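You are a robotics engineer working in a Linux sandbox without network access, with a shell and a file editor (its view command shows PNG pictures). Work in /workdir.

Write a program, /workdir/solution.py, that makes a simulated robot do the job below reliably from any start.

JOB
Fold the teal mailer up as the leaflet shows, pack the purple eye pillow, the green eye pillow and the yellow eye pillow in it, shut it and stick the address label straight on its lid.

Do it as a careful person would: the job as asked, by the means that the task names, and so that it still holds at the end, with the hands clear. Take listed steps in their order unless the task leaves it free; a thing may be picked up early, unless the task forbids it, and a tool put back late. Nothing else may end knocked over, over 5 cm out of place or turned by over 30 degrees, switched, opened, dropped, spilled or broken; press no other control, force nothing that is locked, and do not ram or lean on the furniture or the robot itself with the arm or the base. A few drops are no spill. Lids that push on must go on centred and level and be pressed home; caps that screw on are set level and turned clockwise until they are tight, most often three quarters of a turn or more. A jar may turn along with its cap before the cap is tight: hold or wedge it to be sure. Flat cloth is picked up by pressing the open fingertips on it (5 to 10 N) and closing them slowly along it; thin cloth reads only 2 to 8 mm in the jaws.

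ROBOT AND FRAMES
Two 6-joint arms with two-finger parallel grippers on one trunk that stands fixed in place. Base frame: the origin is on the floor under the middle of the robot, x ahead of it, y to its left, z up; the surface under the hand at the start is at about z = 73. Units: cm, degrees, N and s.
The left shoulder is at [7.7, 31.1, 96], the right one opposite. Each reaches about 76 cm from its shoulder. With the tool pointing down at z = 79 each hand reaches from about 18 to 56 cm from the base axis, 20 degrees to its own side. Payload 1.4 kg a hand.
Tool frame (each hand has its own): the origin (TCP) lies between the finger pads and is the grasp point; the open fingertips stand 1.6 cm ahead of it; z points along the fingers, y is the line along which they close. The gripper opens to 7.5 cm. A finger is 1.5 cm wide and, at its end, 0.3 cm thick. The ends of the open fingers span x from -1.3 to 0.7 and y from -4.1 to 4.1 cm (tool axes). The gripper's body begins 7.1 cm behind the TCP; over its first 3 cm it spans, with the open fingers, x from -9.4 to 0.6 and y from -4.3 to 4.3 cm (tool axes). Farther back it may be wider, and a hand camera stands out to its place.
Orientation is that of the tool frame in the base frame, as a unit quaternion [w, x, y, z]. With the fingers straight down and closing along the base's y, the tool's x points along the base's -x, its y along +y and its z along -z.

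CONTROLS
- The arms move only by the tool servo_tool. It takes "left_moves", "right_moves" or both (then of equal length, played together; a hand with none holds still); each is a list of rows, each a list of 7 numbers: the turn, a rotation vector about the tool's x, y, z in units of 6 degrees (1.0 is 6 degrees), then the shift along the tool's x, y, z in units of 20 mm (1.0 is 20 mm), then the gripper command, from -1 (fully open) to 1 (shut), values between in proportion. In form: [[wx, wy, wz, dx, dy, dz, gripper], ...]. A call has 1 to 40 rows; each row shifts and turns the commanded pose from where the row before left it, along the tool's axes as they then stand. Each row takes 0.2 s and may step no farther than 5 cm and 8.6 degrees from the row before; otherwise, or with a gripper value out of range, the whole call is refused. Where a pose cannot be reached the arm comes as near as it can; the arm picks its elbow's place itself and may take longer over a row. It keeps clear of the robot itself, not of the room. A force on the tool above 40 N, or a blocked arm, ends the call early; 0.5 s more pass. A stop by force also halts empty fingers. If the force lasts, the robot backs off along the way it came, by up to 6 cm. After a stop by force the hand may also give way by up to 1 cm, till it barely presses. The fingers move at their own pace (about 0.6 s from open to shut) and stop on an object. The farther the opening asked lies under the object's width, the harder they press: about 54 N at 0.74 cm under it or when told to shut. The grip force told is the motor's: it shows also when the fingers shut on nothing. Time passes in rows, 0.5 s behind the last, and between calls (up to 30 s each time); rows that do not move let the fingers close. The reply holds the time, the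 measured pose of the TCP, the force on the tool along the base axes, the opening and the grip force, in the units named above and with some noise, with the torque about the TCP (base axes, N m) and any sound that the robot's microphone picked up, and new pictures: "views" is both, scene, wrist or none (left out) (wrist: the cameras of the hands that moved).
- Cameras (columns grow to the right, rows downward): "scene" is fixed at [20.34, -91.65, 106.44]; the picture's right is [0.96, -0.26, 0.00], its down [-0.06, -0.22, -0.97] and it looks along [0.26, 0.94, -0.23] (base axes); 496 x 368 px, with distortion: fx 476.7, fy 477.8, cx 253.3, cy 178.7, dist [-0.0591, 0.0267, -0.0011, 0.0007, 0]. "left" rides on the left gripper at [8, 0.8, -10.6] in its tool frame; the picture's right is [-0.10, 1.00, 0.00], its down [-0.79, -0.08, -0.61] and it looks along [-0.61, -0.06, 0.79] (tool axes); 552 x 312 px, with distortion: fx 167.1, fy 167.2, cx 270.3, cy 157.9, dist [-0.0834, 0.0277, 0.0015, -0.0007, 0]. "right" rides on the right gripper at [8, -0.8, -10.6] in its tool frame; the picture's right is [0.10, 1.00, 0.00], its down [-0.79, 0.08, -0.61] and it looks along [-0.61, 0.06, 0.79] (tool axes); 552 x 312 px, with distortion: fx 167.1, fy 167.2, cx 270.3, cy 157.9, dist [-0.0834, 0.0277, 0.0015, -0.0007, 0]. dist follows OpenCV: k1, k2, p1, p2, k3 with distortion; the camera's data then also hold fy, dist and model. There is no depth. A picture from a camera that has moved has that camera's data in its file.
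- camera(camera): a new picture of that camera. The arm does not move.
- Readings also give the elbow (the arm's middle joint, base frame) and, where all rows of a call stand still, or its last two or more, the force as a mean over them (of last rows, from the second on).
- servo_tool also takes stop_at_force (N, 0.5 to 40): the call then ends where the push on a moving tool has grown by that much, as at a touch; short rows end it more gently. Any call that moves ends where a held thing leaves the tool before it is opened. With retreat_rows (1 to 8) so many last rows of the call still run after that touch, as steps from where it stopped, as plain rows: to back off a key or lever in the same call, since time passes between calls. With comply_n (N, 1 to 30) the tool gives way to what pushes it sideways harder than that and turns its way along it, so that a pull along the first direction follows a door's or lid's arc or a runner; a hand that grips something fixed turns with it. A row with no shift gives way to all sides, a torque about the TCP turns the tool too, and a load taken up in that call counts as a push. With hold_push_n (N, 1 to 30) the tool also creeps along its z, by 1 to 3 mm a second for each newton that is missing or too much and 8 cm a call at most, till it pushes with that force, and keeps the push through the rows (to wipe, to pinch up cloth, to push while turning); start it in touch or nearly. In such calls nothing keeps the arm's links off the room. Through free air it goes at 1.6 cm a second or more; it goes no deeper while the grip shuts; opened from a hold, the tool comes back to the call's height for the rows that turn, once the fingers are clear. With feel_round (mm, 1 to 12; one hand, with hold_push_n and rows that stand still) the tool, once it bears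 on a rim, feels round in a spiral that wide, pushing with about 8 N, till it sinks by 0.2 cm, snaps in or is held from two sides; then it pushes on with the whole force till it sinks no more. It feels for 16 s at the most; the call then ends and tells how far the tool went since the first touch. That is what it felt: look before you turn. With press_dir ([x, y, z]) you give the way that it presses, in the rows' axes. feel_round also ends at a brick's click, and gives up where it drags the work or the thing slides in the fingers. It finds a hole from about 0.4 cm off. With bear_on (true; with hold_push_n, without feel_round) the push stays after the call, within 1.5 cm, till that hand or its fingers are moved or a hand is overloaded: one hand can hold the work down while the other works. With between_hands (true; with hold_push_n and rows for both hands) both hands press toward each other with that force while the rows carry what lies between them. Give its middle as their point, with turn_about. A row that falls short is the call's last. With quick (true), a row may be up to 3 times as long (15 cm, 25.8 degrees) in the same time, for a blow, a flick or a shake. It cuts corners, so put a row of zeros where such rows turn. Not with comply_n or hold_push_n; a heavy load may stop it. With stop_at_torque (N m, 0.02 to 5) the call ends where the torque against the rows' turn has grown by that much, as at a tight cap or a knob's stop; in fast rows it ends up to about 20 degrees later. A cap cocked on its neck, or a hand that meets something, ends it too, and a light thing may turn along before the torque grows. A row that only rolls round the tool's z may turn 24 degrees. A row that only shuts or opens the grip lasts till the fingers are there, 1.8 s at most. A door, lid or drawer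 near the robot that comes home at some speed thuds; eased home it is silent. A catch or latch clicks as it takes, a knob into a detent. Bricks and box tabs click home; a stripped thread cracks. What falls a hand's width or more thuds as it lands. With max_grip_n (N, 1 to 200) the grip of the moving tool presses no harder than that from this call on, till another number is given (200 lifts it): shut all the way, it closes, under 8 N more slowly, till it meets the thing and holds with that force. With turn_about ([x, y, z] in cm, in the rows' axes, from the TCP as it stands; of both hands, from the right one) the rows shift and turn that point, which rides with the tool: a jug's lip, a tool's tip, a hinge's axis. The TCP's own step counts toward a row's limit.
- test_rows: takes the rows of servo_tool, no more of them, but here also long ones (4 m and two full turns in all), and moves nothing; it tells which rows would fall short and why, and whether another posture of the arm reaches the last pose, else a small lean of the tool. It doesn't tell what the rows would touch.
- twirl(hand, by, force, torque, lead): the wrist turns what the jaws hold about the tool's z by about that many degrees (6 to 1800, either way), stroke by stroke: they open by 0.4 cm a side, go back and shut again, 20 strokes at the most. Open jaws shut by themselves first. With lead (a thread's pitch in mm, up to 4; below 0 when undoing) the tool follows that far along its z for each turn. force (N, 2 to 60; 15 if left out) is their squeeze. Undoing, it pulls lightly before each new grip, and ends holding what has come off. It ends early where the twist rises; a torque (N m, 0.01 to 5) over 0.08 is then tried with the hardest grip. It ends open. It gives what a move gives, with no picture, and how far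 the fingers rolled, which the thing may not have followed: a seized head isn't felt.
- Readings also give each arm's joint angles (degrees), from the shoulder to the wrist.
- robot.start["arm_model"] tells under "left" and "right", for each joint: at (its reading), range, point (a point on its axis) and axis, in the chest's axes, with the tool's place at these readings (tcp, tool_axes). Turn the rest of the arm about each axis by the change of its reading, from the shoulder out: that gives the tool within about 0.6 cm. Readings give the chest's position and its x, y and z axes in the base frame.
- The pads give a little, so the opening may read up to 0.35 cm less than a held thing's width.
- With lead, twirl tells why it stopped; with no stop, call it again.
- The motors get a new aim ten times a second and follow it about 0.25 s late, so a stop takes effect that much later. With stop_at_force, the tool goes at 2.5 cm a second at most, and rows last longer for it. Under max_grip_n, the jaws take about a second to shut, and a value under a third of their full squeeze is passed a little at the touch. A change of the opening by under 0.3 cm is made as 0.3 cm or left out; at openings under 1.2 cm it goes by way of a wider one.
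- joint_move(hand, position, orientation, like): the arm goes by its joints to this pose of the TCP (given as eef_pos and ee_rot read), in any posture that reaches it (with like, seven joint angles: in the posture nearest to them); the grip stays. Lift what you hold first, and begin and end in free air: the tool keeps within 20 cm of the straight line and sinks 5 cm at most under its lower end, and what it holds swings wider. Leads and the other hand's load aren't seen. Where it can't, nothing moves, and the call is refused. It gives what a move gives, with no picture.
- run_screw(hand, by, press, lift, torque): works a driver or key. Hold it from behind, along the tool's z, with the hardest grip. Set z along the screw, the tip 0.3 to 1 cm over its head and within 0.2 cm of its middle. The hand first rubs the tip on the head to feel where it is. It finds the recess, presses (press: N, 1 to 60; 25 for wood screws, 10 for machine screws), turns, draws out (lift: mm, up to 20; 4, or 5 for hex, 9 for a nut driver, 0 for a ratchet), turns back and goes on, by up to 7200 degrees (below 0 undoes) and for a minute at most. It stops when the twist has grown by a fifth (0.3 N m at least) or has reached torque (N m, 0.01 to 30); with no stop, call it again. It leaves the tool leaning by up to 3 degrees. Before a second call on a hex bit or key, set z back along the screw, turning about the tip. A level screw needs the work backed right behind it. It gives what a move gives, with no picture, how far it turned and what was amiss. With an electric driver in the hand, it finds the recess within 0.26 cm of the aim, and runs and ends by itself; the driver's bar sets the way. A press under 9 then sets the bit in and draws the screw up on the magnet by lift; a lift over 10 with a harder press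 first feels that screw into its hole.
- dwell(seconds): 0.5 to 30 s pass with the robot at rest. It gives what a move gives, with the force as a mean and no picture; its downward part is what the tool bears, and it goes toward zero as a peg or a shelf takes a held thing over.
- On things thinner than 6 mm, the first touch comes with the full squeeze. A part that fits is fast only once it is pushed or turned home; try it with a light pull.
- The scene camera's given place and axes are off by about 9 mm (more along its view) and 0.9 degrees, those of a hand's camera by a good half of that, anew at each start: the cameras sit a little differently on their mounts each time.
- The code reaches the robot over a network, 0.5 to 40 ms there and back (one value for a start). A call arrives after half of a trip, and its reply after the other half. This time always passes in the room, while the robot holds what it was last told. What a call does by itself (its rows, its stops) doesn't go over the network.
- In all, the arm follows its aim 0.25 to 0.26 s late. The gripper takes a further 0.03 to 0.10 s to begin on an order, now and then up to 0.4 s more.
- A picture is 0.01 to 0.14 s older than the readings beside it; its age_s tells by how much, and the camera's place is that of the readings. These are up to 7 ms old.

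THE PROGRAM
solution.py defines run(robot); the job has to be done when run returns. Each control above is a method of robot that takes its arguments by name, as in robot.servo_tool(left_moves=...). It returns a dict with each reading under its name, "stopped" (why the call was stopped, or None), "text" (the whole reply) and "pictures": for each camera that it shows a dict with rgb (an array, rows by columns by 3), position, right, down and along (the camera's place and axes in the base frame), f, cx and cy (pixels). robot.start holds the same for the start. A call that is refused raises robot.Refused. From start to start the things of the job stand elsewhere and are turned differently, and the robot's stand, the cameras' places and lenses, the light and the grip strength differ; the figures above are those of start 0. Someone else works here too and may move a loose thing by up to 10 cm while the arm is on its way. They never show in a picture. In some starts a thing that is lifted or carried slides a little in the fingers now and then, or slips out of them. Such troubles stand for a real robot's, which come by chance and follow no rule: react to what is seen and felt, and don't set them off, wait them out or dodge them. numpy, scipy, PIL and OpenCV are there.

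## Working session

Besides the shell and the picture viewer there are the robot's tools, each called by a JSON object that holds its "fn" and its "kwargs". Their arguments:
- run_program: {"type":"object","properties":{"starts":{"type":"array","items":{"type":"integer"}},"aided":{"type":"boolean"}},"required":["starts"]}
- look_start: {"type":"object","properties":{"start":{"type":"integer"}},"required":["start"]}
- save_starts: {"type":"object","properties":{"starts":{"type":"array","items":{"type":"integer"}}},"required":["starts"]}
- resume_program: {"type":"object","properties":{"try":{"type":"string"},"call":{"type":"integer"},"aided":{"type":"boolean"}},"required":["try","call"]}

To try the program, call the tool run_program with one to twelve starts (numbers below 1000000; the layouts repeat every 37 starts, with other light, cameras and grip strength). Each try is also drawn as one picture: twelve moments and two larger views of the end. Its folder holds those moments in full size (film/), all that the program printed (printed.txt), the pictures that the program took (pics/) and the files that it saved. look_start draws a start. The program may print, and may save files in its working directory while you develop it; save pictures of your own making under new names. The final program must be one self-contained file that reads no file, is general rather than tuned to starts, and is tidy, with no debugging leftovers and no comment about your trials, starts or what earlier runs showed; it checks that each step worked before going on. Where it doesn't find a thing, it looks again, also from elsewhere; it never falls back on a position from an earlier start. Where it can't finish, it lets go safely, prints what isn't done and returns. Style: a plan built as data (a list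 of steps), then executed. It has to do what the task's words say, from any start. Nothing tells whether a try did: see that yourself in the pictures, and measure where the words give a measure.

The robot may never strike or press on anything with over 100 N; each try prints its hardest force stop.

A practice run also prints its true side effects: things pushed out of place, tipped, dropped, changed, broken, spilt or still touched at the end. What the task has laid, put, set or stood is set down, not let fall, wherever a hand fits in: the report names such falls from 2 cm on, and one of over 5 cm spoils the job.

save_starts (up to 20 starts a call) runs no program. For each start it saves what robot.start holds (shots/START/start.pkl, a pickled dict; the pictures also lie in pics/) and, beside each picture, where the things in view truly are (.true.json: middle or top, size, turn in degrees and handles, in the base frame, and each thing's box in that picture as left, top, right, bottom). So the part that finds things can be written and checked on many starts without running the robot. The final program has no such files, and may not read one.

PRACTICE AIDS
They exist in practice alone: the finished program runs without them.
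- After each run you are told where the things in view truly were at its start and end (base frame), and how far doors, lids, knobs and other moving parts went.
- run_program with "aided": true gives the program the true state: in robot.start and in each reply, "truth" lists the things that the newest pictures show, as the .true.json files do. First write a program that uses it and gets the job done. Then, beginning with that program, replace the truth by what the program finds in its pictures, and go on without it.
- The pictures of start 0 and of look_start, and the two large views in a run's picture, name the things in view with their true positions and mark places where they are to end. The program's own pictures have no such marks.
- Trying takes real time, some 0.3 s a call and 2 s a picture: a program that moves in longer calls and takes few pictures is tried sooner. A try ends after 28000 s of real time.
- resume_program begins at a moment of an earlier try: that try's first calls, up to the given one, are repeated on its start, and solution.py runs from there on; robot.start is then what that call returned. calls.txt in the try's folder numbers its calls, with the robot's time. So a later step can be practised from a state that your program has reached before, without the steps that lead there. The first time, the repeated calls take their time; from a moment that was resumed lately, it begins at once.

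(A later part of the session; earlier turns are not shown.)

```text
truly, at the start (base frame, cm): teal mailer middle [35.6, 0.4, 73.1], turned -100.0 degrees; eye pillow middle [29.8, 38.3, 73.9], turned -24.0 degrees; teal mailer inside top [36.0, 0.3, 73.3], turned -100.0 degrees; eye pillow middle [43.6, 35.6, 73.9], turned -1.0 degrees; eye pillow middle [60.0, 21.2, 73.9], turned -94.0 degrees; address label middle [53.7, -32.0, 80.5], turned -79.0 degrees; teal mailer left inner wall middle [39.3, 21.3, 73.1], turned to 0.0 degrees (shut 90.0, open 0.0); teal mailer right front ear middle [23.6, -11.2, 73.1], turned to -0.0 degrees (shut 90.0, open 0.0); teal mailer front wall middle [25.9, 2.1, 73.1], turned to 0.0 degrees (shut 90.0, open 0.0); teal mailer left wall top middle [38.7, 17.8, 73.1], turned to 0.0 degrees (shut 90.0, open 0.0); teal mailer right outer wall middle [33.2, -13.5, 73.1], turned to 0.0 degrees (shut 90.0, open 0.0); teal mailer left outer wall middle [38.0, 14.3, 73.1], turned to 0.0 degrees (shut 90.0, open 0.0); teal mailer right wall top middle [32.5, -17.1, 73.1], turned to 0.0 degrees (shut 90.0, open 0.0); teal mailer left front ear middle [28.3, 15.3, 73.1], turned to -0.0 degrees (shut 90.0, open 0.0); teal mailer right inner wall middle [31.9, -20.5, 73.1], turned to 0.0 degrees (shut 90.0, open 0.0); teal mailer left back ear middle [47.6, 12.0, 73.1], turned to 0.0 degrees (shut 90.0, open 0.0)
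truly, at the end (base frame, cm): address label middle [46.4, 4.5, 79.6], turned -78.0 degrees; teal mailer left wall top middle [43.9, 16.7, 79.7], turned to 83.4 degrees (shut 90.0, open 0.0); teal mailer left front ear middle [40.3, 16.0, 76.3], turned to 89.6 degrees (shut 90.0, open 0.0); teal mailer left outer wall middle [43.8, 17.0, 76.4], turned to 89.6 degrees (shut 90.0, open 0.0); foam insert middle [36.7, 53.5, 75.3], turned -89.0 degrees; teal mailer left inner wall middle [44.0, 16.3, 76.5], turned to 96.0 degrees (shut 90.0, open 0.0); guide rod middle [33.4, -58.0, 75.0], turned -90.0 degrees; tear bar middle [28.5, -58.0, 75.4], turned -90.0 degrees; label feeder middle [57.4, -31.3, 76.7], turned -79.0 degrees; cheek plate middle [46.7, -54.6, 76.4], turned -90.0 degrees; bar holder middle [30.7, -58.0, 74.0], turned -90.0 degrees; cheek plate middle [46.7, -58.2, 76.4], turned -90.0 degrees; teal mailer lid middle [45.9, 6.4, 79.4], turned to 90.9 degrees (shut 90.0, open 0.0); greeting card middle [54.3, 52.5, 76.6], turned -90.0 degrees; teal mailer front wall middle [39.3, 5.1, 76.4], turned to 89.2 degrees (shut 90.0, open 0.0); teal mailer tuck flap middle [39.6, 5.2, 76.3], turned to 88.7 degrees (shut 90.0, open 0.0)
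truly, parts that move: teal mailer left inner wall turns from 90 (shut) to 0 (open) degrees: 0 at the start, -0.3 to 110.1 on the way, 96 at the end; teal mailer right front ear turns from 90 (shut) to 0 (open) degrees: -0 at the start, -0.2 to 168 on the way, 89.6 at the end; teal mailer front wall turns from 90 (shut) to 0 (open) degrees: 0 at the start, 0 to 89.6 on the way, 89.2 at the end; teal mailer left wall top turns from 90 (shut) to 0 (open) degrees: 0 at the start, -0.3 to 99.4 on the way, 83.4 at the end; teal mailer right outer wall turns from 90 (shut) to 0 (open) degrees: 0 at the start, -0.1 to 90.4 on the way, 89.6 at the end; teal mailer left outer wall turns from 90 (shut) to 0 (open) degrees: 0 at the start, -3.6 to 90.4 on the way, 89.6 at the end; teal mailer right wall top turns from 90 (shut) to 0 (open) degrees: 0 at the start, 0 to 99.5 on the way, 89.1 at the end; teal mailer left front ear turns from 90 (shut) to 0 (open) degrees: -0 at the start, -0 to 164.8 on the way, 89.6 at the end
The mailer is folded, packed, shut and labelled.

start 228: the program ran to its end; ended at 678 s after 443 calls; force stops 0; side effects: none; picture: runs/139_start228/film.png
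truly, at the start (base frame, cm): teal mailer middle [41.7, -7.8, 73.1], turned -90.0 degrees; eye pillow middle [42.8, 34.2, 73.9], turned -160.0 degrees; teal mailer inside top [42.1, -7.8, 73.3], turned -90.0 degrees; eye pillow middle [65.3, 34.1, 73.9], turned -139.0 degrees; eye pillow middle [59.8, 18.2, 73.9], turned 54.0 degrees; address label middle [59.2, -32.6, 80.5], turned -110.0 degrees; foam insert middle [46.7, 48.5, 75.3], turned -89.0 degrees; gift tray middle [46.7, 67.0, 75.1], turned -90.0 degrees; tear bar middle [38.5, -63.0, 75.4], turned -90.0 degrees; teal mailer right inner wall middle [41.7, -29.0, 73.1], turned to 0.0 degrees (shut 90.0, open 0.0); guide rod middle [43.4, -63.0, 75.0], turned -90.0 degrees; bar holder middle [40.7, -63.0, 74.0], turned -90.0 degrees; teal mailer right front ear middle [31.9, -21.2, 73.1], turned to -0.0 degrees (shut 90.0, open 0.0); teal mailer right wall top middle [41.7, -25.5, 73.1], turned to 0.0 degrees (shut 90.0, open 0.0); teal mailer right outer wall middle [41.7, -21.9, 73.1], turned to 0.0 degrees (shut 90.0, open 0.0); lavender tube middle [64.2, 54.5, 76.8], turned -90.0 degrees
truly, at the end (base frame, cm): teal mailer middle [41.1, -2.7, 73.1], turned -91.0 degrees; eye pillow middle [42.2, -2.3, 74.2], turned -2.0 degrees; teal mailer inside top [41.5, -2.7, 73.3], turned -91.0 degrees; eye pillow middle [58.1, 32.1, 73.9], turned -151.0 degrees; eye pillow middle [34.3, 38.2, 73.9], turned 1.0 degrees; address label middle [59.2, -32.6, 80.5], turned -110.0 degrees; teal mailer right lid wing middle [48.0, -14.9, 86.3], turned to -3.3 degrees (shut 90.0, open 0.0); teal mailer right wall top middle [40.9, -13.2, 79.7], turned to 89.7 degrees (shut 90.0, open 0.0); teal mailer right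 outer wall middle [40.9, -13.5, 76.4], turned to 89.6 degrees (shut 90.0, open 0.0); foam insert middle [46.7, 48.5, 75.3], turned -89.0 degrees; teal mailer right inner wall middle [40.9, -12.8, 76.5], turned to 89.7 degrees (shut 90.0, open 0.0); teal mailer left lid wing middle [48.5, 9.3, 86.3], turned to -2.5 degrees (shut 90.0, open 0.0); teal mailer left wall top middle [41.3, 7.9, 79.6], turned to 90.4 degrees (shut 90.0, open 0.0); teal mailer left outer wall middle [41.3, 8.2, 76.4], turned to 89.6 degrees (shut 90.0, open 0.0); teal mailer left inner wall middle [41.3, 7.5, 76.4], turned to 88.9 degrees (shut 90.0, open 0.0); tear bar middle [38.5, -63.0, 75.4], turned -90.0 degrees
truly, parts that move: teal mailer right inner wall turns from 90 (shut) to 0 (open) degrees: 0 at the start, 0 to 109.7 on the way, 89.7 at the end; teal mailer right front ear turns from 90 (shut) to 0 (open) degrees: -0 at the start, -0.1 to 167 on the way, 89.6 at the end; teal mailer right wall top turns from 90 (shut) to 0 (open) degrees: 0 at the start, 0 to 99.4 on the way, 89.7 at the end; teal mailer right outer wall turns from 90 (shut) to 0 (open) degrees: 0 at the start, -0.1 to 90.4 on the way, 89.6 at the end; teal mailer left inner wall turns from 90 (shut) to 0 (open) degrees: 0 at the start, 0 to 109.3 on the way, 88.9 at the end; teal mailer left wall top turns from 90 (shut) to 0 (open) degrees: 0 at the start, -0.1 to 99.4 on the way, 90.4 at the end; teal mailer left front ear turns from 90 (shut) to 0 (open) degrees: -0 at the start, -0 to 166.6 on the way, 89.6 at the end; teal mailer left outer wall turns from 90 (shut) to 0 (open) degrees: 0 at the start, 0 to 90.4 on the way, 89.6 at the end
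Could not pack the green eye pillow: the green pillow keeps getting away. Not done: pack the green eye pillow, pack the yellow eye pillow, fold the flaps of the lid, tuck the lid in, press the lid home, stick the label on, take the hands away.

start 229: the program ran to its end; ended at 782 s after 487 calls; force stops 0; side effects: none; picture: runs/139_start229/film.png
truly, at the start (base frame, cm): teal mailer middle [32.4, 4.1, 73.1], turned -83.0 degrees; eye pillow middle [28.4, 36.7, 73.9], turned 146.0 degrees; teal mailer inside top [32.8, 4.2, 73.3], turned -83.0 degrees; eye pillow middle [40.8, 33.3, 73.9], turned 5.0 degrees; eye pillow middle [58.0, 38.2, 73.9], turned -165.0 degrees; address label middle [55.4, -29.8, 80.5], turned -69.0 degrees; teal mailer right front ear middle [24.4, -10.5, 73.1], turned to -0.0 degrees (shut 90.0, open 0.0); teal mailer front wall middle [22.6, 2.9, 73.1], turned to 0.0 degrees (shut 90.0, open 0.0); teal mailer right outer wall middle [34.2, -9.9, 73.1], turned to 0.0 degrees (shut 90.0, open 0.0); foam insert middle [36.7, 53.5, 75.3], turned -89.0 degrees; teal mailer right wall top middle [34.6, -13.4, 73.1], turned to 0.0 degrees (shut 90.0, open 0.0); teal mailer right inner wall middle [35.1, -16.9, 73.1], turned to 0.0 degrees (shut 90.0, open 0.0); teal mailer right back ear middle [43.8, -8.0, 73.1], turned to 0.0 degrees (shut 90.0, open 0.0); teal mailer back wall middle [42.2, 5.4, 73.1], turned to -0.0 degrees (shut 90.0, open 0.0); teal mailer left front ear middle [20.9, 16.3, 73.1], turned to -0.0 degrees (shut 90.0, open 0.0); teal mailer left outer wall middle [30.6, 18.1, 73.1], turned to 0.0 degrees (shut 90.0, open 0.0)
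truly, at the end (base frame, cm): address label middle [46.5, -1.1, 79.6], turned -80.0 degrees; foam insert middle [36.7, 53.5, 75.3], turned -89.0 degrees; teal mailer left wall top middle [44.1, 11.6, 79.7], turned to 85.7 degrees (shut 90.0, open 0.0); teal mailer left front ear middle [40.5, 10.9, 76.3], turned to 89.6 degrees (shut 90.0, open 0.0); teal mailer left outer wall middle [44.0, 12.0, 76.4], turned to 89.6 degrees (shut 90.0, open 0.0); tear bar middle [28.5, -58.0, 75.4], turned -90.0 degrees; guide rod middle [33.4, -58.0, 75.0], turned -90.0 degrees; teal mailer left inner wall middle [44.2, 11.3, 76.5], turned to 93.6 degrees (shut 90.0, open 0.0); bar holder middle [30.7, -58.0, 74.0], turned -90.0 degrees; cheek plate middle [46.7, -54.6, 76.4], turned -90.0 degrees; teal mailer right wall top middle [48.0, -9.0, 79.7], turned to 88.6 degrees (shut 90.0, open 0.0); label feeder middle [58.9, -28.5, 76.7], turned -69.0 degrees; cheek plate middle [46.7, -58.2, 76.4], turned -90.0 degrees; teal mailer right outer wall middle [48.1, -9.4, 76.4], turned to 89.6 degrees (shut 90.0, open 0.0); greeting card middle [54.3, 52.5, 76.6], turned -90.0 degrees; teal mailer right inner wall middle [47.9, -8.7, 76.5], turned to 90.8 degrees (shut 90.0, open 0.0)
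truly, parts that move: teal mailer right front ear turns from 90 (shut) to 0 (open) degrees: -0 at the start, -0.1 to 167.6 on the way, 89.6 at the end; teal mailer front wall turns from 90 (shut) to 0 (open) degrees: 0 at the start, 0 to 89.5 on the way, 89.2 at the end; teal mailer right outer wall turns from 90 (shut) to 0 (open) degrees: 0 at the start, -0.1 to 90.4 on the way, 89.6 at the end; teal mailer right wall top turns from 90 (shut) to 0 (open) degrees: 0 at the start, 0 to 99 on the way, 88.6 at the end; teal mailer right inner wall turns from 90 (shut) to 0 (open) degrees: 0 at the start, 0 to 110.6 on the way, 90.8 at the end; teal mailer right back ear turns from 90 (shut) to 0 (open) degrees: 0 at the start, -13.8 to 172 on the way, 89.6 at the end; teal mailer back wall turns from 90 (shut) to 0 (open) degrees: -0 at the start, -0.1 to 149.8 on the way, 91.1 at the end; teal mailer left front ear turns from 90 (shut) to 0 (open) degrees: -0 at the start, -0 to 165.2 on the way, 89.6 at the end
The mailer is folded, packed, shut and labelled.
```

```bash
cd /workdir && cp -r src old/src_c22 && cp solution.py old/solution_139.py && cat src/8c_finish.py src/9_plan.py
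```

```text
# ---------------------------------------------------------------- packing, shutting and labelling

class Job(Folder):
    def __init__(self, robot):
        super().__init__(robot)
        self.packed, self.labelled = [], False

    def pack(self, colour):
        """Lay a pillow on top of those in the tray, by way of a handier place if need be."""
        for _ in range(4):
            if colour in self.packed:
                return
            self.inspect(LEFT)
            if self.transfer(colour, [stacked(self.card, len(self.packed))], 20):
                self.see_pillow(colour)
                u, v, _ = (self.blocks[colour].centre - self.card.centre) @ self.card.axes()
                self.require(abs(u) < 4 and abs(v) < 5, f'the {colour} pillow is not in the tray')
                self.packed.append(colour)
                del self.blocks[colour]
                return
            spots = [spot for _, spot in self.parking(colour, balls_round(self.card.cloud(), 6))]
            self.transfer(colour, spots[:12:2], 55) or self.drag(colour)
        raise Trouble(f'the {colour} pillow cannot be gripped')

    def fold_tuck(self):
        if self.bent('tuck', 40):
            return
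        self.approach(LEFT, lambda: tuck_grip(self.card, 0, 3, 12))
        a = max(self.card.angle['tuck'], 0)
        self.move(LEFT, tuck_grip(self.card, a, 3, 12), tuck_grip(self.card, a, 3))
        self.driver.settle(LEFT, .2)
        self.move(LEFT, tuck_grip(self.card, a).slack(), hold=4, grip=200)
        self.require_grip(LEFT, 'tuck flap')
        self.move(LEFT, *(tuck_grip(self.card, b) for b in np.linspace(a, 104, 8)[1:]), turn=25, hold=2)
        self.move(LEFT, tuck_grip(self.card, 85), tuck_grip(self.card, 70), tuck_grip(self.card, 52).slack())
        self.move(LEFT, tuck_grip(self.card, 52, 2.5), tuck_grip(self.card, 52, 2.5, 13))
        self.check(LEFT, {'tuck': 51}, 38, doubt=6)

    def start_wing(self, h):
        """Bend a wing so far that a finger can go on to push it from outside."""
        name = f'{h} wing'
        if self.bent(name, 30):
            return
        self.approach(h, lambda: wing_grip(self.card, h, max(self.card.angle[name], 3), 3.5, 17.5))
        a = max(self.card.angle[name], 3)
        self.move(h, wing_grip(self.card, h, a, 3.5))
        self.move(h, wing_grip(self.card, h, a).slack(), hold=4, grip=20)
        self.require_grip(h, 'wing')
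        self.move(h, *(wing_grip(self.card, h, b) for b in np.linspace(15, 78, 5)), turn=25, hold=2)
        self.move(h, wing_grip(self.card, h, 37).slack())
        self.move(h, wing_grip(self.card, h, 37, 2.5), wing_grip(self.card, h, 37, 2.5, 17), grip=200)
        self.expect({name: 38}, 6)

    def fold_wing(self, h):
        """Push a wing flat against the lid and take both between the fingers, while the other hand bears the push."""
        g, held = OTHER[h], self.way[OTHER[h]]
        self.approach(h, lambda: beside_lid(self.card, h, self.card.angle['lid'], 1.7, 16.5))
        ways = [behind_wing(self.card, h, a, 37) for a in (37, 48, 60, 75, 90, 105, 120, 135, 150, 160)]
        bearing = [held.but(F=held.F - way.F, T=held.T - np.cross(way.p - held.p, way.F) / 100) for way in ways]
        self.driver.move({h: ways, g: bearing}, speed=5)
        self.driver.move({h: lid_grip(self.card, h, 0, 0), g: held}, hold=4)
        self.move(h, lid_grip(self.card, h, 0, 1.6 * (h == LEFT)), grip=200)
        self.expect({f'{h} wing': 172, 'lid': 0}, 2)
        self.require_grip(h, 'lid and its wing', .75, .35)

    def off_wing(self, h, a, gap):
        self.move(h, beside_lid(self.card, h, a, 2.1, 6.7), hold=1)
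        self.move(h, beside_lid(self.card, h, a, gap, 9.2), beside_lid(self.card, h, a, gap, 15), speed=5)
        self.expect({f'{h} wing': 98})

    def crease_lid(self):
        """Bend the lid forward, and slide the box to its last site on the way back."""
        self.move(LEFT, *(lid_grip(self.card, LEFT, a) for a in (0, 10, 20, 30, 45, 58)), turn=20, hold=2)
        self.require_grip(LEFT, 'lid and its wing', .75, .35)
        self.card = self.card.copy(self.sites['shut'])
        self.move(LEFT, lid_grip(self.card, LEFT, 37, .3), lid_grip(self.card, LEFT, 29, 0), speed=6, turn=20)
        self.off_wing(LEFT, 29, 3.4)
        self.check(LEFT, {'lid': 28}, 18, doubt=5)

    def bend_tuck(self):
        """The right hand pinches the tuck flap towards the lid, against the left hand behind the box."""
        def together(*stages, speed):
            ways = [straddle(card, *stage) for stage in stages]
            stops = [stop.but(F=-card.towards(1, 0) * max(way.F @ card.towards(1, 0) - .3, 0)) for way in ways]
            self.driver.move({LEFT: stops, RIGHT: ways}, speed=speed)

        def over():
            return straddle(self.card, self.card.angle['lid'], self.card.angle['tuck'], 3.9, -20, 7.5).slack(3 * EZ)

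        self.go(LEFT, backstop(self.card).but(self.card.towards(1.5, 0, 1)))
        self.approach(RIGHT, over)
        card, stop, a = self.card, backstop(self.card), self.card.angle['lid']
        self.move(LEFT, stop)
        self.move(RIGHT, over().but(-2.4 * EZ))
        for h in HANDS:
            self.driver.settle(h)
        together((max(a, 42), 56, 3.9, -20, 7.5), (max(a, 50), 62, 3.9, -20, 7.5), (55, 72, 3.8, -20, 7.5), speed=5)
        together((56, 85, 3.7, -22), (56, 100, 3.6, -24), (56, 117, 3.5, -24), speed=4)
        self.driver.move({LEFT: stop, RIGHT: self.way[RIGHT].slack(F=-1.5 * EZ)}, hold=2)
        self.expect({'lid': 53, 'tuck': 114}, 6, {'lid': a, 'tuck': 52})

    def lower_lid(self):
        """Turn the pinched lid down until the tuck flap has gone in behind the front wall."""
        for _ in range(5):
            self.require(self.look(RIGHT), 'the mailer is not in sight')
            self.require_bent('tuck', 102, 140)
            a = self.card.angle['lid']
            if a >= 70:
                return
            step, way = min(74 - a, 12), self.way[RIGHT]
            self.move(RIGHT, way.turned(self.card.at(6.65, 0, 6.66), rot(self.card.towards(0, -1), step)), speed=4,
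                      hold=2)
            self.expect({'lid': a + .8 * step, 'tuck': self.card.angle['tuck']}, 4)
        raise Trouble('the lid does not go down')

    def press_lid(self):
        """The front finger lets the tuck flap go and the rear one pushes the lid home."""
        card, way = self.card, self.way[RIGHT]
        side, hinge = -np.sign(way.at[1]), card.at(6.65, 0, 6.66)
        way = way.but(p=way.point(tip(side * way.o / 2)), o=6, at=tip(3 * side), F=-4 * EZ)
        self.move(RIGHT, way, hold=2)
        for a, tilt, push in ((80, -22, 4), (90, -5, 5)):
            p = way.turned(hinge, rot(card.towards(0, -1), a - card.angle['lid'])).p
            self.move(RIGHT, way.but(p=p, R=straddle(card, a, 90, 3, tilt).R, F=-push * EZ), speed=4)
        self.move(RIGHT, self.way[RIGHT].but(F=-15 * EZ), hold=3)
        self.lift(RIGHT, 8 * EZ)
        self.lift(LEFT, card.towards(1, 3, 7))
        self.expect({'tuck': 90, 'left wing': 90, 'right wing': 90}, 3, {'lid': 50, 'tuck': 55})
        self.check(RIGHT, {'lid': 90}, 64, doubt=8)

    def press_home(self):
        self.approach(RIGHT, lambda: on_label(self.card, -5, -15).but(6 * EZ))
        way = on_label(self.card.copy(angles={'lid': 90}), -5, -15)
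        self.move(RIGHT, way.but(F=-4 * EZ), way.but(F=-18 * EZ), speed=4, hold=3)
        self.lift(RIGHT, 9 * EZ)
        self.check(RIGHT, {'lid': 90}, 82, doubt=8)

    def see_label(self):
        """Look closely at the label on its feeder; tells whether it still lies where it was thought to."""
        before = self.blocks['label']
        now = find_label(self.views(RIGHT), before.centre, 15, on_feeder=True) or self.seek('label')
        self.blocks.update(label=now, feeder=feeder_under(now))
        return norm(now.centre - before.centre) < 1.5 and abs(now.yaw - before.yaw) < 8

    def take_label(self):
        def make(hold):
            label = self.blocks['label']
            return [label_grip(label, hold, 3).but(label.R @ shift) for shift in (vec(-5, 0, 2), ZERO)]

        def margin(hold):
            ways = *make(hold), laying(self.card, hold, 33, 3), laying(self.card, hold, 6)
            return min(8, *(Arm.margin(self.arm[RIGHT].solve(way.point(), way.R)) for way in ways))

        if self.labelled or RIGHT in self.held:
            return
        for _ in range(4):
            hold = max(map(label_hold, (0, 15, -15, 30, -30)), key=margin)
            self.go(RIGHT, make(hold)[0])
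            if self.see_label():
                break
        (far, way), label = make(hold), self.blocks['label']
        self.move(RIGHT, far.but(-2 * EZ), way)
        self.driver.settle(RIGHT)
        self.move(RIGHT, way.but(o=0), hold=4, grip=20)
        self.move(RIGHT, way.but(label.R @ vec(-.5, 0, 2), o=0), speed=3)
        self.move(RIGHT, way.but(label.R @ vec(-2, 0, 7), o=0), speed=6)
        self.held[RIGHT] = hold
        if not self.see_hold():
            self.go(RIGHT, far.but(3 * EZ, o=0))
            left_over = find_label(self.views(RIGHT), label.centre, 5, on_feeder=True)
            if left_over and norm(left_over.centre - label.centre) < 2:
                del self.held[RIGHT]
                raise Trouble('the label has stayed on its feeder')

    def watch(self, point, axes):
        choice, _ = self.choose(LEFT, lambda *choice: [watching(point, axes, *choice)], (0, -8, -16, -24),
                                (0, -45, -90, 45, -135))
        self.go(LEFT, watching(point, axes, *choice))

    def see_hold(self):
        """Look how the label sits in the fingers, in which it may have slid; tells whether it was seen there."""
        self.go(RIGHT, showing(self.card))
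        swing, along, across = self.held[RIGHT]
        p, R = self.driver.point(RIGHT, tip()), self.driver.pose(RIGHT)[1]
        axes = frame(-R[:, 1], x=R[:, 2]) @ rot(EY, 5)
        centre = p - axes @ rot(EZ, -swing) @ vec(along, across, 0)
        self.watch(centre, axes)
        label = find_label(self.views(LEFT), centre, 8, axes)
        seen = label and norm(label.centre - centre) < 4.5 and abs(label.yaw + swing) < 40
        if seen:
            self.held[RIGHT] = -label.yaw, *((p - label.centre) @ axes @ label.R)[:2]
        return seen

    def lay_label(self):
        """The far end goes on first."""
        if self.labelled:
            return
        self.approach(RIGHT, lambda: laying(self.card, self.held[RIGHT], 33, 3))
        card, hold = self.card, self.held[RIGHT]
        self.move(RIGHT, laying(card, hold, 33, 1.5))
        self.driver.settle(RIGHT)
        self.labelled = True
        self.move(RIGHT, *(laying(card, hold, a) for a in (33, 25, 15, 6)), speed=3)

    def release_label(self):
        """The left hand pins the label while the right one lets go."""
        if RIGHT not in self.held:
            return
        with contextlib.suppress(Trouble):
            self.tap_label(2.8)
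        card, opened = self.card, self.way[RIGHT].but(.5 * EZ, o=1.4)
        del self.held[RIGHT]
        self.move(RIGHT, opened, hold=2)
        (away,), _ = self.choose(RIGHT, lambda away: [opened.but(card.towards(*away))],
                                 ((-5, 0, .5), (-4.3, -1, 1), (-3.6, -2, 1.5), (-3, -3, 2)))
        self.move(RIGHT, opened.but(card.towards(*away)), speed=3, grip=200)
        self.lift(RIGHT, card.towards(-2, -8, 6))
        self.home(RIGHT)
        self.lift(LEFT, 2 * EZ)

    def tap_label(self, u):
        tilts, _ = self.choose(LEFT, lambda *tilts: [on_label(self.card, u, *tilts)], (0, 15, -15), (20, 0, 40),
                               (-30, -60, -90, 60))
        way = on_label(self.card, u, *tilts)
        self.go(LEFT, way.but(3 * EZ))
        self.move(LEFT, way.but(EZ), way, way.but(F=-8 * EZ), speed=5)

    def press_label(self):
        for u in (0, -3):
            self.tap_label(u)
            self.lift(LEFT, 3 * EZ)

    def check_label(self):
        self.watch(on_lid(self.card, 0), self.card.axes())
        self.check(LEFT, {'lid': 90}, 82, doubt=4)
        label = find_label(self.views(LEFT), on_lid(self.card, 0), 10, self.card.axes())
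        self.labelled = label is not None
        self.require(label, 'the label is not to be seen on the lid')
        self.require(abs(label.yaw) < 8 and norm(label.centre - on_lid(self.card, 0)) < 2.5, 'the label is askew')

# ---------------------------------------------------------------- the plan

# A stage has its steps and, afterwards, the steps that take the hands off. When a step fails, the hands let go, the
# card is looked at and the stage starts anew, unless the test in `done` tells that its work is done by then.
Stage = collections.namedtuple('Stage', 'name steps afterwards done', defaults=([], None))
PLAN = [
    Stage('find the things', [('survey',), ('choose_sites',)]),
    Stage('clear the work place', [('clear_pillows',)], [('home', LEFT)]),
    Stage('lay the mailer straight', [('lay_straight',)]),
    Stage('raise the back wall', [('prise', 'left wing', 19.6, 9.7, 5.34, (-35, -45), 38, 11), ('raise_back',)],
          done=('bent', 'back', 45)),
    Stage('crease the back wall', [('crease_back',)]),
    Stage('slide the mailer back', [('carry_by_lid',)], [('home', RIGHT)]),
    Stage('fold the front and the right side',
          [('clamp_front',), ('fold_ear', LEFT, 'back'), ('fold_ear', LEFT, 'front'), ('tap_back',), ('hold_ears',),
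           ('fold_ear', RIGHT, 'back'), ('fold_ear', RIGHT, 'front'), ('clear_wing', RIGHT), ('lock_side', RIGHT)],
          [('off_side', LEFT), ('home', LEFT), ('seat_side', RIGHT), ('off_side', RIGHT)], ('locked', RIGHT)),
    Stage('fold the left side',
          [('take_tray', LEFT, 1.5, 1, -38, 12), ('fold_ear', LEFT, 'back'), ('fold_ear', LEFT, 'front'),
           ('clear_wing', LEFT), ('lock_side', LEFT)],
          [('off_side', LEFT), ('home', LEFT), ('slide_tray', 'pack', 1), ('off_side', RIGHT), ('home', RIGHT)],
          ('locked', LEFT)),
    *[Stage(f'pack the {colour} eye pillow', [('pack', colour)]) for colour in COLOURS],
    Stage('fold the flaps of the lid',
          [('home', LEFT), ('take_tray', 'lid', -1, 3, -42, 10), ('fold_tuck',), ('start_wing', LEFT),
           ('fold_wing', LEFT), ('off_side', RIGHT), ('start_wing', RIGHT), ('fold_wing', RIGHT),
           ('off_wing', RIGHT, 0, 2), ('crease_lid',)], done=('bent', 'lid', 18)),
    Stage('tuck the lid in', [('bend_tuck',), ('lower_lid',), ('press_lid',)], done=('bent', 'lid', 64)),
    Stage('press the lid home', [('press_home',)], [('home', LEFT)]),
    Stage('stick the label on',
          [('take_label',), ('lay_label',), ('release_label',), ('press_label',), ('check_label',)]),
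    Stage('take the hands away', [('home', *HANDS)]),
]
ATTEMPTS = 4


def do_steps(job, steps):
    """Gives the trouble, if there is any."""
    try:
        for name, *arguments in steps:
            getattr(job, name)(*arguments)
    except (Trouble, job.driver.robot.Refused) as trouble:
        return trouble
    return None


def do_stage(job, stage):
    """Gives the last trouble if the stage has not worked in the end."""
    trouble = do_steps(job, stage.steps)
    for _ in range(ATTEMPTS - 1):
        if not trouble:
            break
        trouble = do_steps(job, [('recover',)])
        if not trouble and stage.done and getattr(job, stage.done[0])(*stage.done[1:]):
            return None
        trouble = trouble or do_steps(job, stage.steps)
    return trouble or do_steps(job, stage.afterwards) and do_steps(job, [('recover',)])


def run(robot):
    job = Job(robot)
    for i, stage in enumerate(PLAN):
        trouble = do_stage(job, stage)
        if trouble:
            job.give_up()
            print(f'Could not {stage.name}: {trouble}. Not done: ' + ', '.join(rest.name for rest in PLAN[i:]) + '.')
            return
    print('The mailer is folded, packed, shut and labelled.')
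```

```bash
cd /workdir && cat src/8a_survey.py src/6_things.py; cat pp.py
```

```text
# ---------------------------------------------------------------- finding the things and making room

# Joint angles, alike for both arms, from which the hand cameras see the table in many different ways.
SURVEY = [(0, 21, 112, 69, 40, -85), (26, 42, 83, 15, 42, -79), (11, 19, 141, -41, 70, -100),
          (63, 19, 138, -35, 144, -43), (26, 4, 123, 54, 113, -95), (61, 49, 84, 74, 141, -70),
          (9, 19, 143, -24, 36, 101), (62, 6, 102, 55, 111, 58), (33, 63, 36, 80, 51, 33), (-4, 46, 68, 82, 71, 38)]
UPRIGHT = {'front': 90, 'back': 90}
ROLLED = {h: {f'{h} {name}': 90 for name in ('outer', 'top', 'inner', 'front ear', 'back ear')} for h in HANDS}
TRAY = {**UPRIGHT, **ROLLED[LEFT], **ROLLED[RIGHT]}
# For each part of the work: its waypoints, the creases that are bent by then, and the x that suit it, best first.
PARTS = {'flat': (flat_work, {}, (37, 35.5, 34, 32.5, 31)),
         'front': (front_work, {'back': 70}, (41, 42.5, 39.5)),
         RIGHT: (lambda card: side_work(card, RIGHT), UPRIGHT, (41, 39.5, 42.5)),
         LEFT: (lambda card: side_work(card, LEFT), {**UPRIGHT, **ROLLED[RIGHT]}, (41, 39.5, 42.5)),
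         'pack': (pack_work, TRAY, (39.5, 41, 38)),
         'lid': (lid_work, TRAY, (48, 46.5, 45)),
         'shut': (shut_work, TRAY, (43.5, 45, 42))}


def balls_round(points, radius):
    return np.c_[points, np.full(len(points), radius)]


def room_to(block, balls):
    return (block.distance(balls[:, :3]) - balls[:, 3]).min()


class Surveyor(Worker):
    """Finds the things and decides where each part of the work is done."""

    def survey(self):
        """Picture the flat card from many sides and calibrate the arms and cameras on it."""
        self.card, self.blocks = None, {'things': Block((45, 0, TABLE + 3), 0, (60, 140, 10), 0)}
        self.home(*HANDS)
        shots = [self.eyes.shoot(camera) for camera in (SCENE, *HANDS)]
        for h in HANDS:
            for q in SURVEY:
                self.go(h, Way(*self.arm[h].true(vec(*q), np.zeros(len(ERROR_SPREAD)))))
                shots.append(self.eyes.shoot(h))
            self.home(h)
        shots += [self.eyes.shoot(camera) for camera in (*HANDS, SCENE)]
        self.eyes.reset()
        card = find_flat([self.eyes.view(shot) for shot in shots[-3:]])
        self.require(card, 'the mailer is not in sight')
        card, agree = self.eyes.calibrate(shots[::-1], card)
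        counts = [sum(a for shot, a in zip(shots[::-1], agree) if shot.camera == h) for h in HANDS]
        self.require(min(sum(agree[:3]), sum(agree[-3:])) >= 2 and min(counts) >= 8, 'the pictures do not agree')
        self.find_things([self.eyes.view(shot) for shot in shots], card)

    def scan(self, h):
        """Views of the table on the side of a hand."""
        views = []
        for x, y, tilt, lean in ((30, 22, 0, 0), (34, 40, -15, 0), (46, 38, -35, -5), (46, 16, -35, 5)):
            self.go(h, Way(vec(x, SIDE[h] * y, 95), Card(0, 0, 0).ori(tilt, SIDE[h] * lean)))
            views += self.views(h)
        return views

    def seek(self, name, views=()):
        """Find a pillow or the label anywhere on its side of the table, from other places if need be."""
        for _ in range(3):
            if views and name == 'label':
                found = find_label(views, vec(50, -36, TABLE + FEEDER[2]), 30, on_feeder=True)
            else:
                found = views and find_pillow(views, name, vec(44, 22, TABLE + PILLOW[2] / 2), 38)
            if found:
                return found
            views = self.scan(RIGHT if name == 'label' else LEFT)
        raise Trouble(f'the {name} {"" if name == "label" else "pillow "}is not in sight')

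    def find_things(self, views, card):
        pillows = {colour: self.seek(colour, views) for colour in COLOURS}
        foam = find_foam(views) or find_foam(self.scan(LEFT))
        foam = foam or Block((40, max(pillow.centre[1] for pillow in pillows.values()) + 12, TABLE + 2), 0, FOAM)
        others, self.edge = surroundings(self.seek('label', views), foam), foam.centre[0] - FOAM_TO_EDGE
        self.card, self.blocks = card, {**pillows, **others, 'leaflet': find_leaflet(views[:1], card)}

    def crowding(self, part, places):
        """How much room the card and the hands lack for a part of the work, with the card at each place."""
        work, angles, _ = PARTS[part]
        blocks = {name: block for name, block in self.blocks.items() if name not in COLOURS}
        if part not in ('pack', 'lid', 'shut'):
            blocks['parked'] = Block((43.5, blocks['foam'].centre[1] - 7, TABLE - 4), 0, (22.4, 19, 11.6), -.3)
        card, turns, shifts = Card(0, 0, 0).copy(angles=angles), rot(EZ, places[:, 2]), places[:, None] * (1, 1, 0)
        points = card.cloud()[::5] @ flip(turns) + shifts
        lack = sum((np.maximum(1.5 + min(4 * block.room, 0) - block.distance(points), 0) ** 2).sum(1)
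                   for block in blocks.values())
        corners = card.corners().reshape(-1, 3) @ flip(turns) + shifts
        lack += 30 * np.maximum(1.2 - blocks['leaflet'].distance(corners).min(1), 0) ** 2
        lack += 10 * np.maximum(self.edge + 6.7 - places[:, 0], 0) ** 2
        for h, ways in work(card).items():
            p = np.array([way.point() for way in ways]) @ flip(turns) + shifts
            R = turns[:, None] @ np.array([way.R for way in ways])
            Q = self.arm[h].solve(p.reshape(-1, 3), R.reshape(-1, 3, 3))
            room = clearance(self.arm[h].balls(Q, 2), blocks=blocks)
            room['table'] = np.minimum(Arm.margin(Q) - 4, (Q[:, 2] - 40) / 2) / 4
            lack = lack + (np.maximum(.5 - np.array(list(room.values())), 0) ** 2).sum(0).reshape(len(p), -1).sum(1)
        return lack

    def choose_sites(self):
        """The folding keeps to the right of the room that the pillows need."""
        last = None
        for part, (_, _, xs) in PARTS.items():
            places = vec(*itertools.product(xs, range(-14, 15, 2), (0, -8, 8, -16)))
            x, y, yaw = places.T
            liked = min(self.blocks['foam'].centre[1] - 50, 1) if part not in ('pack', 'lid', 'shut') else 1
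            cost = .03 * (x - xs[0]) ** 2 + .006 * (y - liked) ** 2 + .004 * yaw ** 2
            cost += .3 * (places != last).any(1) + (0 if last is None else .004 * (yaw - last[2]) ** 2)
            last = self.sites[part] = places[(self.crowding(part, places) + cost).argmin()]

    def needed_room(self):
        """Balls that fill what the card and the left hand will take up low over the table."""
        cards, balls = [self.card.copy((self.card.place() + self.sites['flat']) / 2)], []
        for part in ('flat', 'front', RIGHT, LEFT):
            work, angles, _ = PARTS[part]
            cards.append(Card(*self.sites[part]).copy(angles=angles))
            for way in work(cards[-1])[LEFT]:
                balls.append(np.column_stack(self.arm[LEFT].balls(self.arm[LEFT].joints(way), way.o)[:2]))
        balls = np.vstack(balls + [balls_round(card.cloud(), .8) for card in cards])
        return balls[balls[:, 2] - balls[:, 3] < TABLE + 4]

    def parking(self, colour, balls):
        """Free places for a pillow in three rows beside the foam, best first, each with the room left to the balls."""
        others = [block for name, block in self.blocks.items() if name != colour]
        points, spots = self.card.cloud(), []
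        for x, y in itertools.product((35, 43.5, 52), self.blocks['foam'].centre[1] - np.arange(9.8, 24, 1.)):
            spot = Block((x, y, TABLE + PILLOW[2] / 2), 90, PILLOW, 0)
            rim = spot.centre + vec(*itertools.product((-6, -3, 0, 3, 6), (-4.2, 0, 4.2), (0,))) @ spot.R.T
            if min(block.distance(rim).min() for block in others) > .9 and spot.distance(points).min() > 1.5:
                spots.append((min(room_to(spot, balls), 1.5), spot))
        return sorted(spots, key=lambda found: .02 * abs(found[1].centre[0] - 43) - found[0])

    def clear_pillows(self):
        """Lay aside the pillows that would be in the way, and first those that take up the places for them."""
        balls, loose = self.needed_room(), list(COLOURS)
        for _ in range(5):
            rooms = {colour: room_to(self.blocks[colour], balls) for colour in loose}
            spots = {colour: found for colour in loose if (found := self.parking(colour, balls))}
            if not spots or min(rooms.values()) > .3:
                return
            colour = max(spots, key=lambda colour: spots[colour][0][0] + 1.2 * (rooms[colour] <= .3))
            best = spots[colour][0][0]
            if best < rooms[colour] <= .3 or self.transfer(colour, [s for r, s in spots[colour] if r > best - 1], 55):
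                loose.remove(colour)
            else:
                self.drag(colour)

    def pillow_grips(self, colour, spots, steepest):
        """How to grip a pillow and how to set it down at one of the spots; None if there is no room for that."""
        pillow, card = self.blocks.pop(colour), self.card.raised()

        def take(*grip):
            return [pillow_grip(pillow, *grip).but(z * EZ) for z in (0, 4)]

        def put(spot, *grip):
            return [pillow_grip(spot, *grip).but(z * EZ, o=6.3) for z in (0, 4)]

        found = None
        for tilt in (t for t in (0, -10, 10, -20, 20, -32, 32, -44, 44, -55, 55) if abs(t) <= steepest):
            grip, room = self.choose(LEFT, take, (0, 180), [tilt], [0], (0, 8, -8), (0, 14, -14), card=card,
                                     fingers=True)
            if room > 0:
                goal, room = self.choose(LEFT, put, spots, (180, 0), [tilt], [0], (0, -8, 8, -12, 12), card=card)
                if room > 0:
                    found = grip, put(*goal)[0].but(o=0), goal[0]
                    break
        self.blocks[colour] = pillow
        return found

    def see_pillow(self, colour):
        """Look closely at a pillow; tells whether it still lies where it was thought to."""
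        before = self.blocks[colour]
        now = find_pillow(self.views(LEFT), colour, before.centre, 15) or self.seek(colour)
        now.yaw = before.yaw + wrap(now.yaw - before.yaw, 180)
        self.blocks[colour] = Block(now.centre, now.yaw, PILLOW, 0)
        return norm(now.centre - before.centre) < 1.5 and abs(now.yaw - before.yaw) < 8

    def transfer(self, colour, spots, steepest):
        """Take a pillow to one of the spots; False if it cannot be gripped for that."""
        for _ in range(4):
            found = self.pillow_grips(colour, spots, steepest)
            if not found:
                return False
            grip, goal, spot = found
            self.go(LEFT, pillow_grip(self.blocks[colour], *grip).but(7 * EZ))
            if self.see_pillow(colour) and self.carry_pillow(colour, pillow_grip(self.blocks[colour], *grip), goal):
                self.blocks[colour] = spot
                return True
        raise Trouble(f'the {colour} pillow keeps getting away')

    def carry_pillow(self, colour, way, goal):
        """Tells whether the pillow stayed in the fingers until it was set down."""
        def holds():
            return abs(self.gap(LEFT, 5.1) - 5.2) < .8

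        self.move(LEFT, way.but(3 * EZ), way.but(1.6 * EZ))
        self.driver.settle(LEFT, .25)
        self.move(LEFT, way, way.but(o=0), hold=6, grip=12)
        self.move(LEFT, way.but(4.5 * EZ, o=0), speed=12)
        pillow, walled = self.blocks.pop(colour), self.card.raised() is not None
        try:
            if holds():
                self.arm[LEFT].load = pillow_balls(pillow, way)
                self.go(LEFT, goal.but(vec(0, 0, TABLE + 9.5 - goal.p[2] if walled else 4.5)))
            arrived = holds()
            if arrived:
                self.move(LEFT, goal.but(2 * EZ))
                self.driver.settle(LEFT, .25)
                self.move(LEFT, goal, speed=4, hold=1)
                arrived = holds()
        finally:
            self.arm[LEFT].load, self.blocks[colour] = np.zeros((0, 5)), pillow
        self.move(LEFT, self.way[LEFT].but(o=6.3), hold=2)
        self.move(LEFT, self.way[LEFT].but(self.way[LEFT].R[:, 2] * (-8 if walled else -4)), grip=200)
        if not arrived:
            self.blocks[colour] = self.seek(colour)
        return arrived

    def drag(self, colour):
        """Draw a pillow that cannot be gripped where it lies into the open part of the left arm's reach."""
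        def make(along, tilt, roll):
            pillow = self.blocks[colour]
            heading = np.degrees(np.arctan2(*(pillow.centre - self.arm[LEFT].base)[1::-1]))
            R = rot(EZ, heading) @ rot(EY, tilt) @ rot(EZ, roll) @ DOWN
            return [Way(pillow.centre + pillow.R @ vec(along, 0, PILLOW[2] / 2 + z), R, 0, tip()) for z in (4, .6)]

        def cost(shift):
            path = pillow.centre + np.linspace(shift / 3, shift, 3)[:, None] + outline
            room = min(*(block.distance(path).min() for block in others), card.query(path)[0].min() - 2 if card else 9)
            return norm(pillow.centre + shift - goal) + 4 * max(2 - room, 0)

        pillow, card = self.blocks[colour], self.card.raised()
        others = [block for block in self.blocks.values() if block is not pillow]
        outline = vec(*itertools.product((-5.9, -2, 2, 5.9), (-2.7, 2.7), (0,))) @ pillow.R.T
        goal = vec(42, self.blocks['foam'].centre[1] - 15, TABLE)
        shift = min((rot(EZ, a) @ EX * far for a in range(0, 360, 20) for far in (5, 9)), key=cost)
        nearer = np.sign(shift @ pillow.R[:, 0])
        grip, _ = self.choose(LEFT, make, (3 * nearer, 0, -3 * nearer), (0, -20, -35, -50, 20), (0, 30, -30, 60, -60),
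                              card=card, fingers=True)
        self.go(LEFT, make(*grip)[0])
        if self.see_pillow(colour):
            way = make(*grip)[1].but(-.6 * EZ)
            self.move(LEFT, way.but(2 * EZ), way, way.but(F=-3 * EZ), way.but(shift, F=-3 * EZ), speed=5)
            self.lift(LEFT, 6 * EZ)
            self.blocks[colour].centre += shift
            self.see_pillow(colour)


# ---------------------------------------------------------------- seeing the other things

COLOURS = {'purple': lambda a, b: np.minimum(-b, a + .1) / .15,
           'green': lambda a, b: np.minimum(-a, b + .2 * a) / .12,
           'yellow': lambda a, b: np.minimum(b - 1.2 * a - .05, .5 - 2 * np.abs(a - .16)) / .15}
PILLOW, LABEL, FEEDER, FOAM = (11.8, 5.4, 1.8), (9, 6, .3), (12, 12, 7.5), (23.4, 5.6, 4.6)
FOAM_TO_EDGE = 15  # from the middle of the foam insert to the near edge of the table


class Mosaic:
    """Some views blended on a square, with rows along the x and columns along the y of the axes given."""

    def __init__(self, views, centre, half, step, axes=np.eye(3)):
        self.step, ticks = step, np.arange(-int(half / step), int(half / step) + 1) * step
        self.points = centre + np.stack(np.meshgrid(ticks, ticks, 0, indexing='ij'), -1)[:, :, 0] @ axes.T
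        layers, weights = [], []
        for view in views:
            sight = self.points - view.p
            layers.append(sample(view.rgb, view.project(self.points)))
            weights.append(view.shows(self.points) * view.focus[0] ** 2 * -(sight @ axes[:, 2]) / norm(sight) ** 3)
        weights = np.array(weights)
        weights *= weights > .25 * weights.max(0)
        self.seen = weights.sum(0) > 0
        self.light = np.log((weights[..., None] * layers).sum(0) / (weights.sum(0)[..., None] + 1e-9) + 10)

    def chroma(self):
        return self.light[..., 0] - self.light[..., 1], self.light[..., 1] - self.light[..., 2]

    def mean(self, feature, yaw, size, offset=(0, 0)):
        """Round each point, the mean of what is seen of a feature in a rectangle that is turned by yaw."""
        reach = int((norm(vec(*size)) / 2 + norm(vec(*offset))) / self.step) + 1
        grid = np.moveaxis(np.mgrid[-reach:reach + 1, -reach:reach + 1], 0, -1) * self.step @ rot(EZ, yaw)[:2, :2]
        kernel = np.clip((vec(*size) / 2 - np.abs(grid - offset)) / self.step + .5, 0, 1).prod(-1)
        total, seen = (cv2.filter2D(np.float32(layer), -1, np.float32(kernel / kernel.sum()), borderType=0)
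                       for layer in (feature * self.seen, self.seen))
        return total / np.maximum(seen, .2), seen

    def best(self, score, yaws):
        scores = np.array([score(yaw) for yaw in yaws])
        i, row, column = np.unravel_index(scores.argmax(), scores.shape)
        return self.points[row, column], yaws[i], scores.max()


def search(views, centre, half, scorer, yaws, axes=np.eye(3)):
    """The place, yaw and score of the best match in a square: first coarsely, then finely."""
    mosaic = Mosaic(views, centre, half, .4, axes)
    place, yaw, _ = mosaic.best(scorer(mosaic), yaws)
    mosaic = Mosaic(views, place, 12, .125, axes)
    return mosaic.best(scorer(mosaic), yaw + np.arange(-7., 8))


def find_pillow(views, colour, centre, half):
    def scorer(mosaic):
        feature = np.clip(COLOURS[colour](*mosaic.chroma()), 0, 1)

        def score(yaw):
            inside, seen = mosaic.mean(feature, yaw, (11.6, 5.5))
            return (2 * inside - 1.9 * mosaic.mean(feature, yaw, (14.2, 8.5))[0]) * np.minimum(seen + .3, 1)
        return score

    place, yaw, score = search(views, centre, half, scorer, np.arange(-90., 90, 7.5))
    return Block(place, yaw, PILLOW, 0) if score > .25 else None


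def find_label(views, centre, half, axes=np.eye(3), on_feeder=False):
    """The label is brighter than what lies beyond each of its sides.

    On the feeder, whose top may be as bright, the feeder's own sides count too, and the end that juts out must show.
    """
    def scorer(mosaic):
        bright = mosaic.light.min(-1)
        white = np.clip((bright - np.percentile(bright[mosaic.seen], 50) - .1) / .3, 0, 1) if mosaic.seen.any() else 0

        def sides(yaw, *pieces):
            steps = []
            for u, v, length in pieces:
                out, size = (vec(0, np.sign(v)), (length, .5)) if v else (vec(np.sign(u), 0), (.5, length))
                (inner, _), (outer, seen) = (mosaic.mean(bright, yaw, size, (u, v) + d * out) for d in (-.25, .4))
                steps.append(np.tanh((inner - outer) * 3) * (seen > .3))
            return np.array(steps)

        def loose(yaw):
            label = sides(yaw, (4.5, 0, 5), (-4.5, 0, 5), (0, 3, 8), (0, -3, 8))
            return label.mean(0) + label.min(0) / 2

        def fed(yaw):
            end = sides(yaw, (-4.5, 0, 5), (-3.4, 3, 1.6), (-3.4, -3, 1.6))
            label = sides(yaw, (4.5, 0, 5), (1.5, 3, 5), (1.5, -3, 5))
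            feeder = np.abs(sides(yaw, (9.45, 0, 10), (4, 5.95, 9), (4, -5.95, 9)))
            return (end.mean(0) + label.mean(0) + feeder.mean(0)) / 2 * np.clip(2.5 * end.mean(0), 0, 1)

        return lambda yaw: (fed if on_feeder else loose)(yaw) * mosaic.mean(white, yaw, LABEL[:2])[0]

    place, yaw, score = search(views, centre, half, scorer, np.arange(-90., 90, 6), axes)
    return Block(place, yaw, LABEL, 2.5) if score > (.4 if on_feeder else .2) else None


def feeder_under(label):
    return Block(vec(*label.centre[:2], TABLE + FEEDER[2] / 2) + label.R @ vec(3.8, 0, 0), label.yaw, FEEDER)


def find_foam(views):
    """The dark block that bounds the free part of the table on the left, by the foot of its right side."""
    mosaic = Mosaic([view for view in views if view.p[1] < 35], (42, 48, TABLE), 24, .4)
    bright, warm = (layer - np.median(layer[mosaic.seen]) for layer in (mosaic.light.mean(-1), sum(mosaic.chroma())))
    dark = np.clip(-5 * warm, 0, 1) * np.clip(.8 - bright, 0, 1)

    def score(yaw):
        (inside, seen), (beside, _), (before, _) = (mosaic.mean(dark, yaw, (length, 1.6), offset) for length, offset in
                                                    ((23, (0, -1.4)), (23, (0, -3.4)), (2, (-13, -1.4))))
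        return (inside - beside - .25 * before) * seen

    place, yaw, score = mosaic.best(score, [0])
    return Block(place + FOAM[2] / 2 * EZ, yaw, FOAM) if score > .25 else None


def find_leaflet(views, card):
    """The leaflet that stands beyond the card, by its foot: there the table gives way to paler, cooler paper."""
    far = card.cloud()[:, 0].max()
    mosaic = Mosaic(views, (far + 4, -2, TABLE), 14, .25)
    mosaic.seen &= tealness(np.exp(mosaic.light)) < .1
    paper, middle = mosaic.light.mean(-1) / 3 - sum(mosaic.chroma()), len(mosaic.points) // 2
    (beyond, seen), (before, seen_too) = (mosaic.mean(paper, 0, (1, 26), (x, 0)) for x in (.6, -.6))
    xs, step = mosaic.points[:, middle, 0], ((beyond - before) * (np.minimum(seen, seen_too) > .2))[:, middle]
    step[(xs < far - .5) | (xs > far + 10)] = 0
    foot = xs[np.argmax(step > .85 * step.max())] if step.max() > .06 else far + 1
    return Block((foot + 10, -2, TABLE + 10), 0, (20, 44, 20), 0)


def surroundings(label, foam):
    """What must not be touched: the label and its feeder, and the goods beyond the foam and to the left of it."""
    x, y, _ = foam.centre
    return {'label': label, 'feeder': feeder_under(label), 'foam': foam,
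            'goods': Block((x + 35, y + 10.7, TABLE + 5), 0, (40, 30, 10), .3),
            'gift tray': Block((x, y + 20, TABLE + 4), 0, (32, 30, 8), .5)}


"""pp.py RUN_S scale cols 123r 124s ... : pictures by call number"""
import cv2,numpy as np,sys,glob
d='/workdir/runs/'+sys.argv[1].replace('_','_start'); k=float(sys.argv[2]); cols=int(sys.argv[3]); T=[]
for n in sys.argv[4:]:
    f=glob.glob(f'{d}/pics/{int(n[:-1]):03d}_{n[-1]}*.png')[0]; im=cv2.imread(f)
    if 'scene' in f: im=im[70:330,80:410]
    else: im=cv2.resize(im[:,78:474],(330,260),interpolation=cv2.INTER_AREA)
    im=cv2.resize(im,None,fx=k,fy=k,interpolation=cv2.INTER_CUBIC); cv2.putText(im,n,(5,18),0,.6,(0,255,255),2); T.append(im)
T+=[T[0]*0]*(-len(T)%cols); cv2.imwrite('/workdir/v/a.png',np.vstack([np.hstack(T[i:i+cols]) for i in range(0,len(T),cols)]))
```

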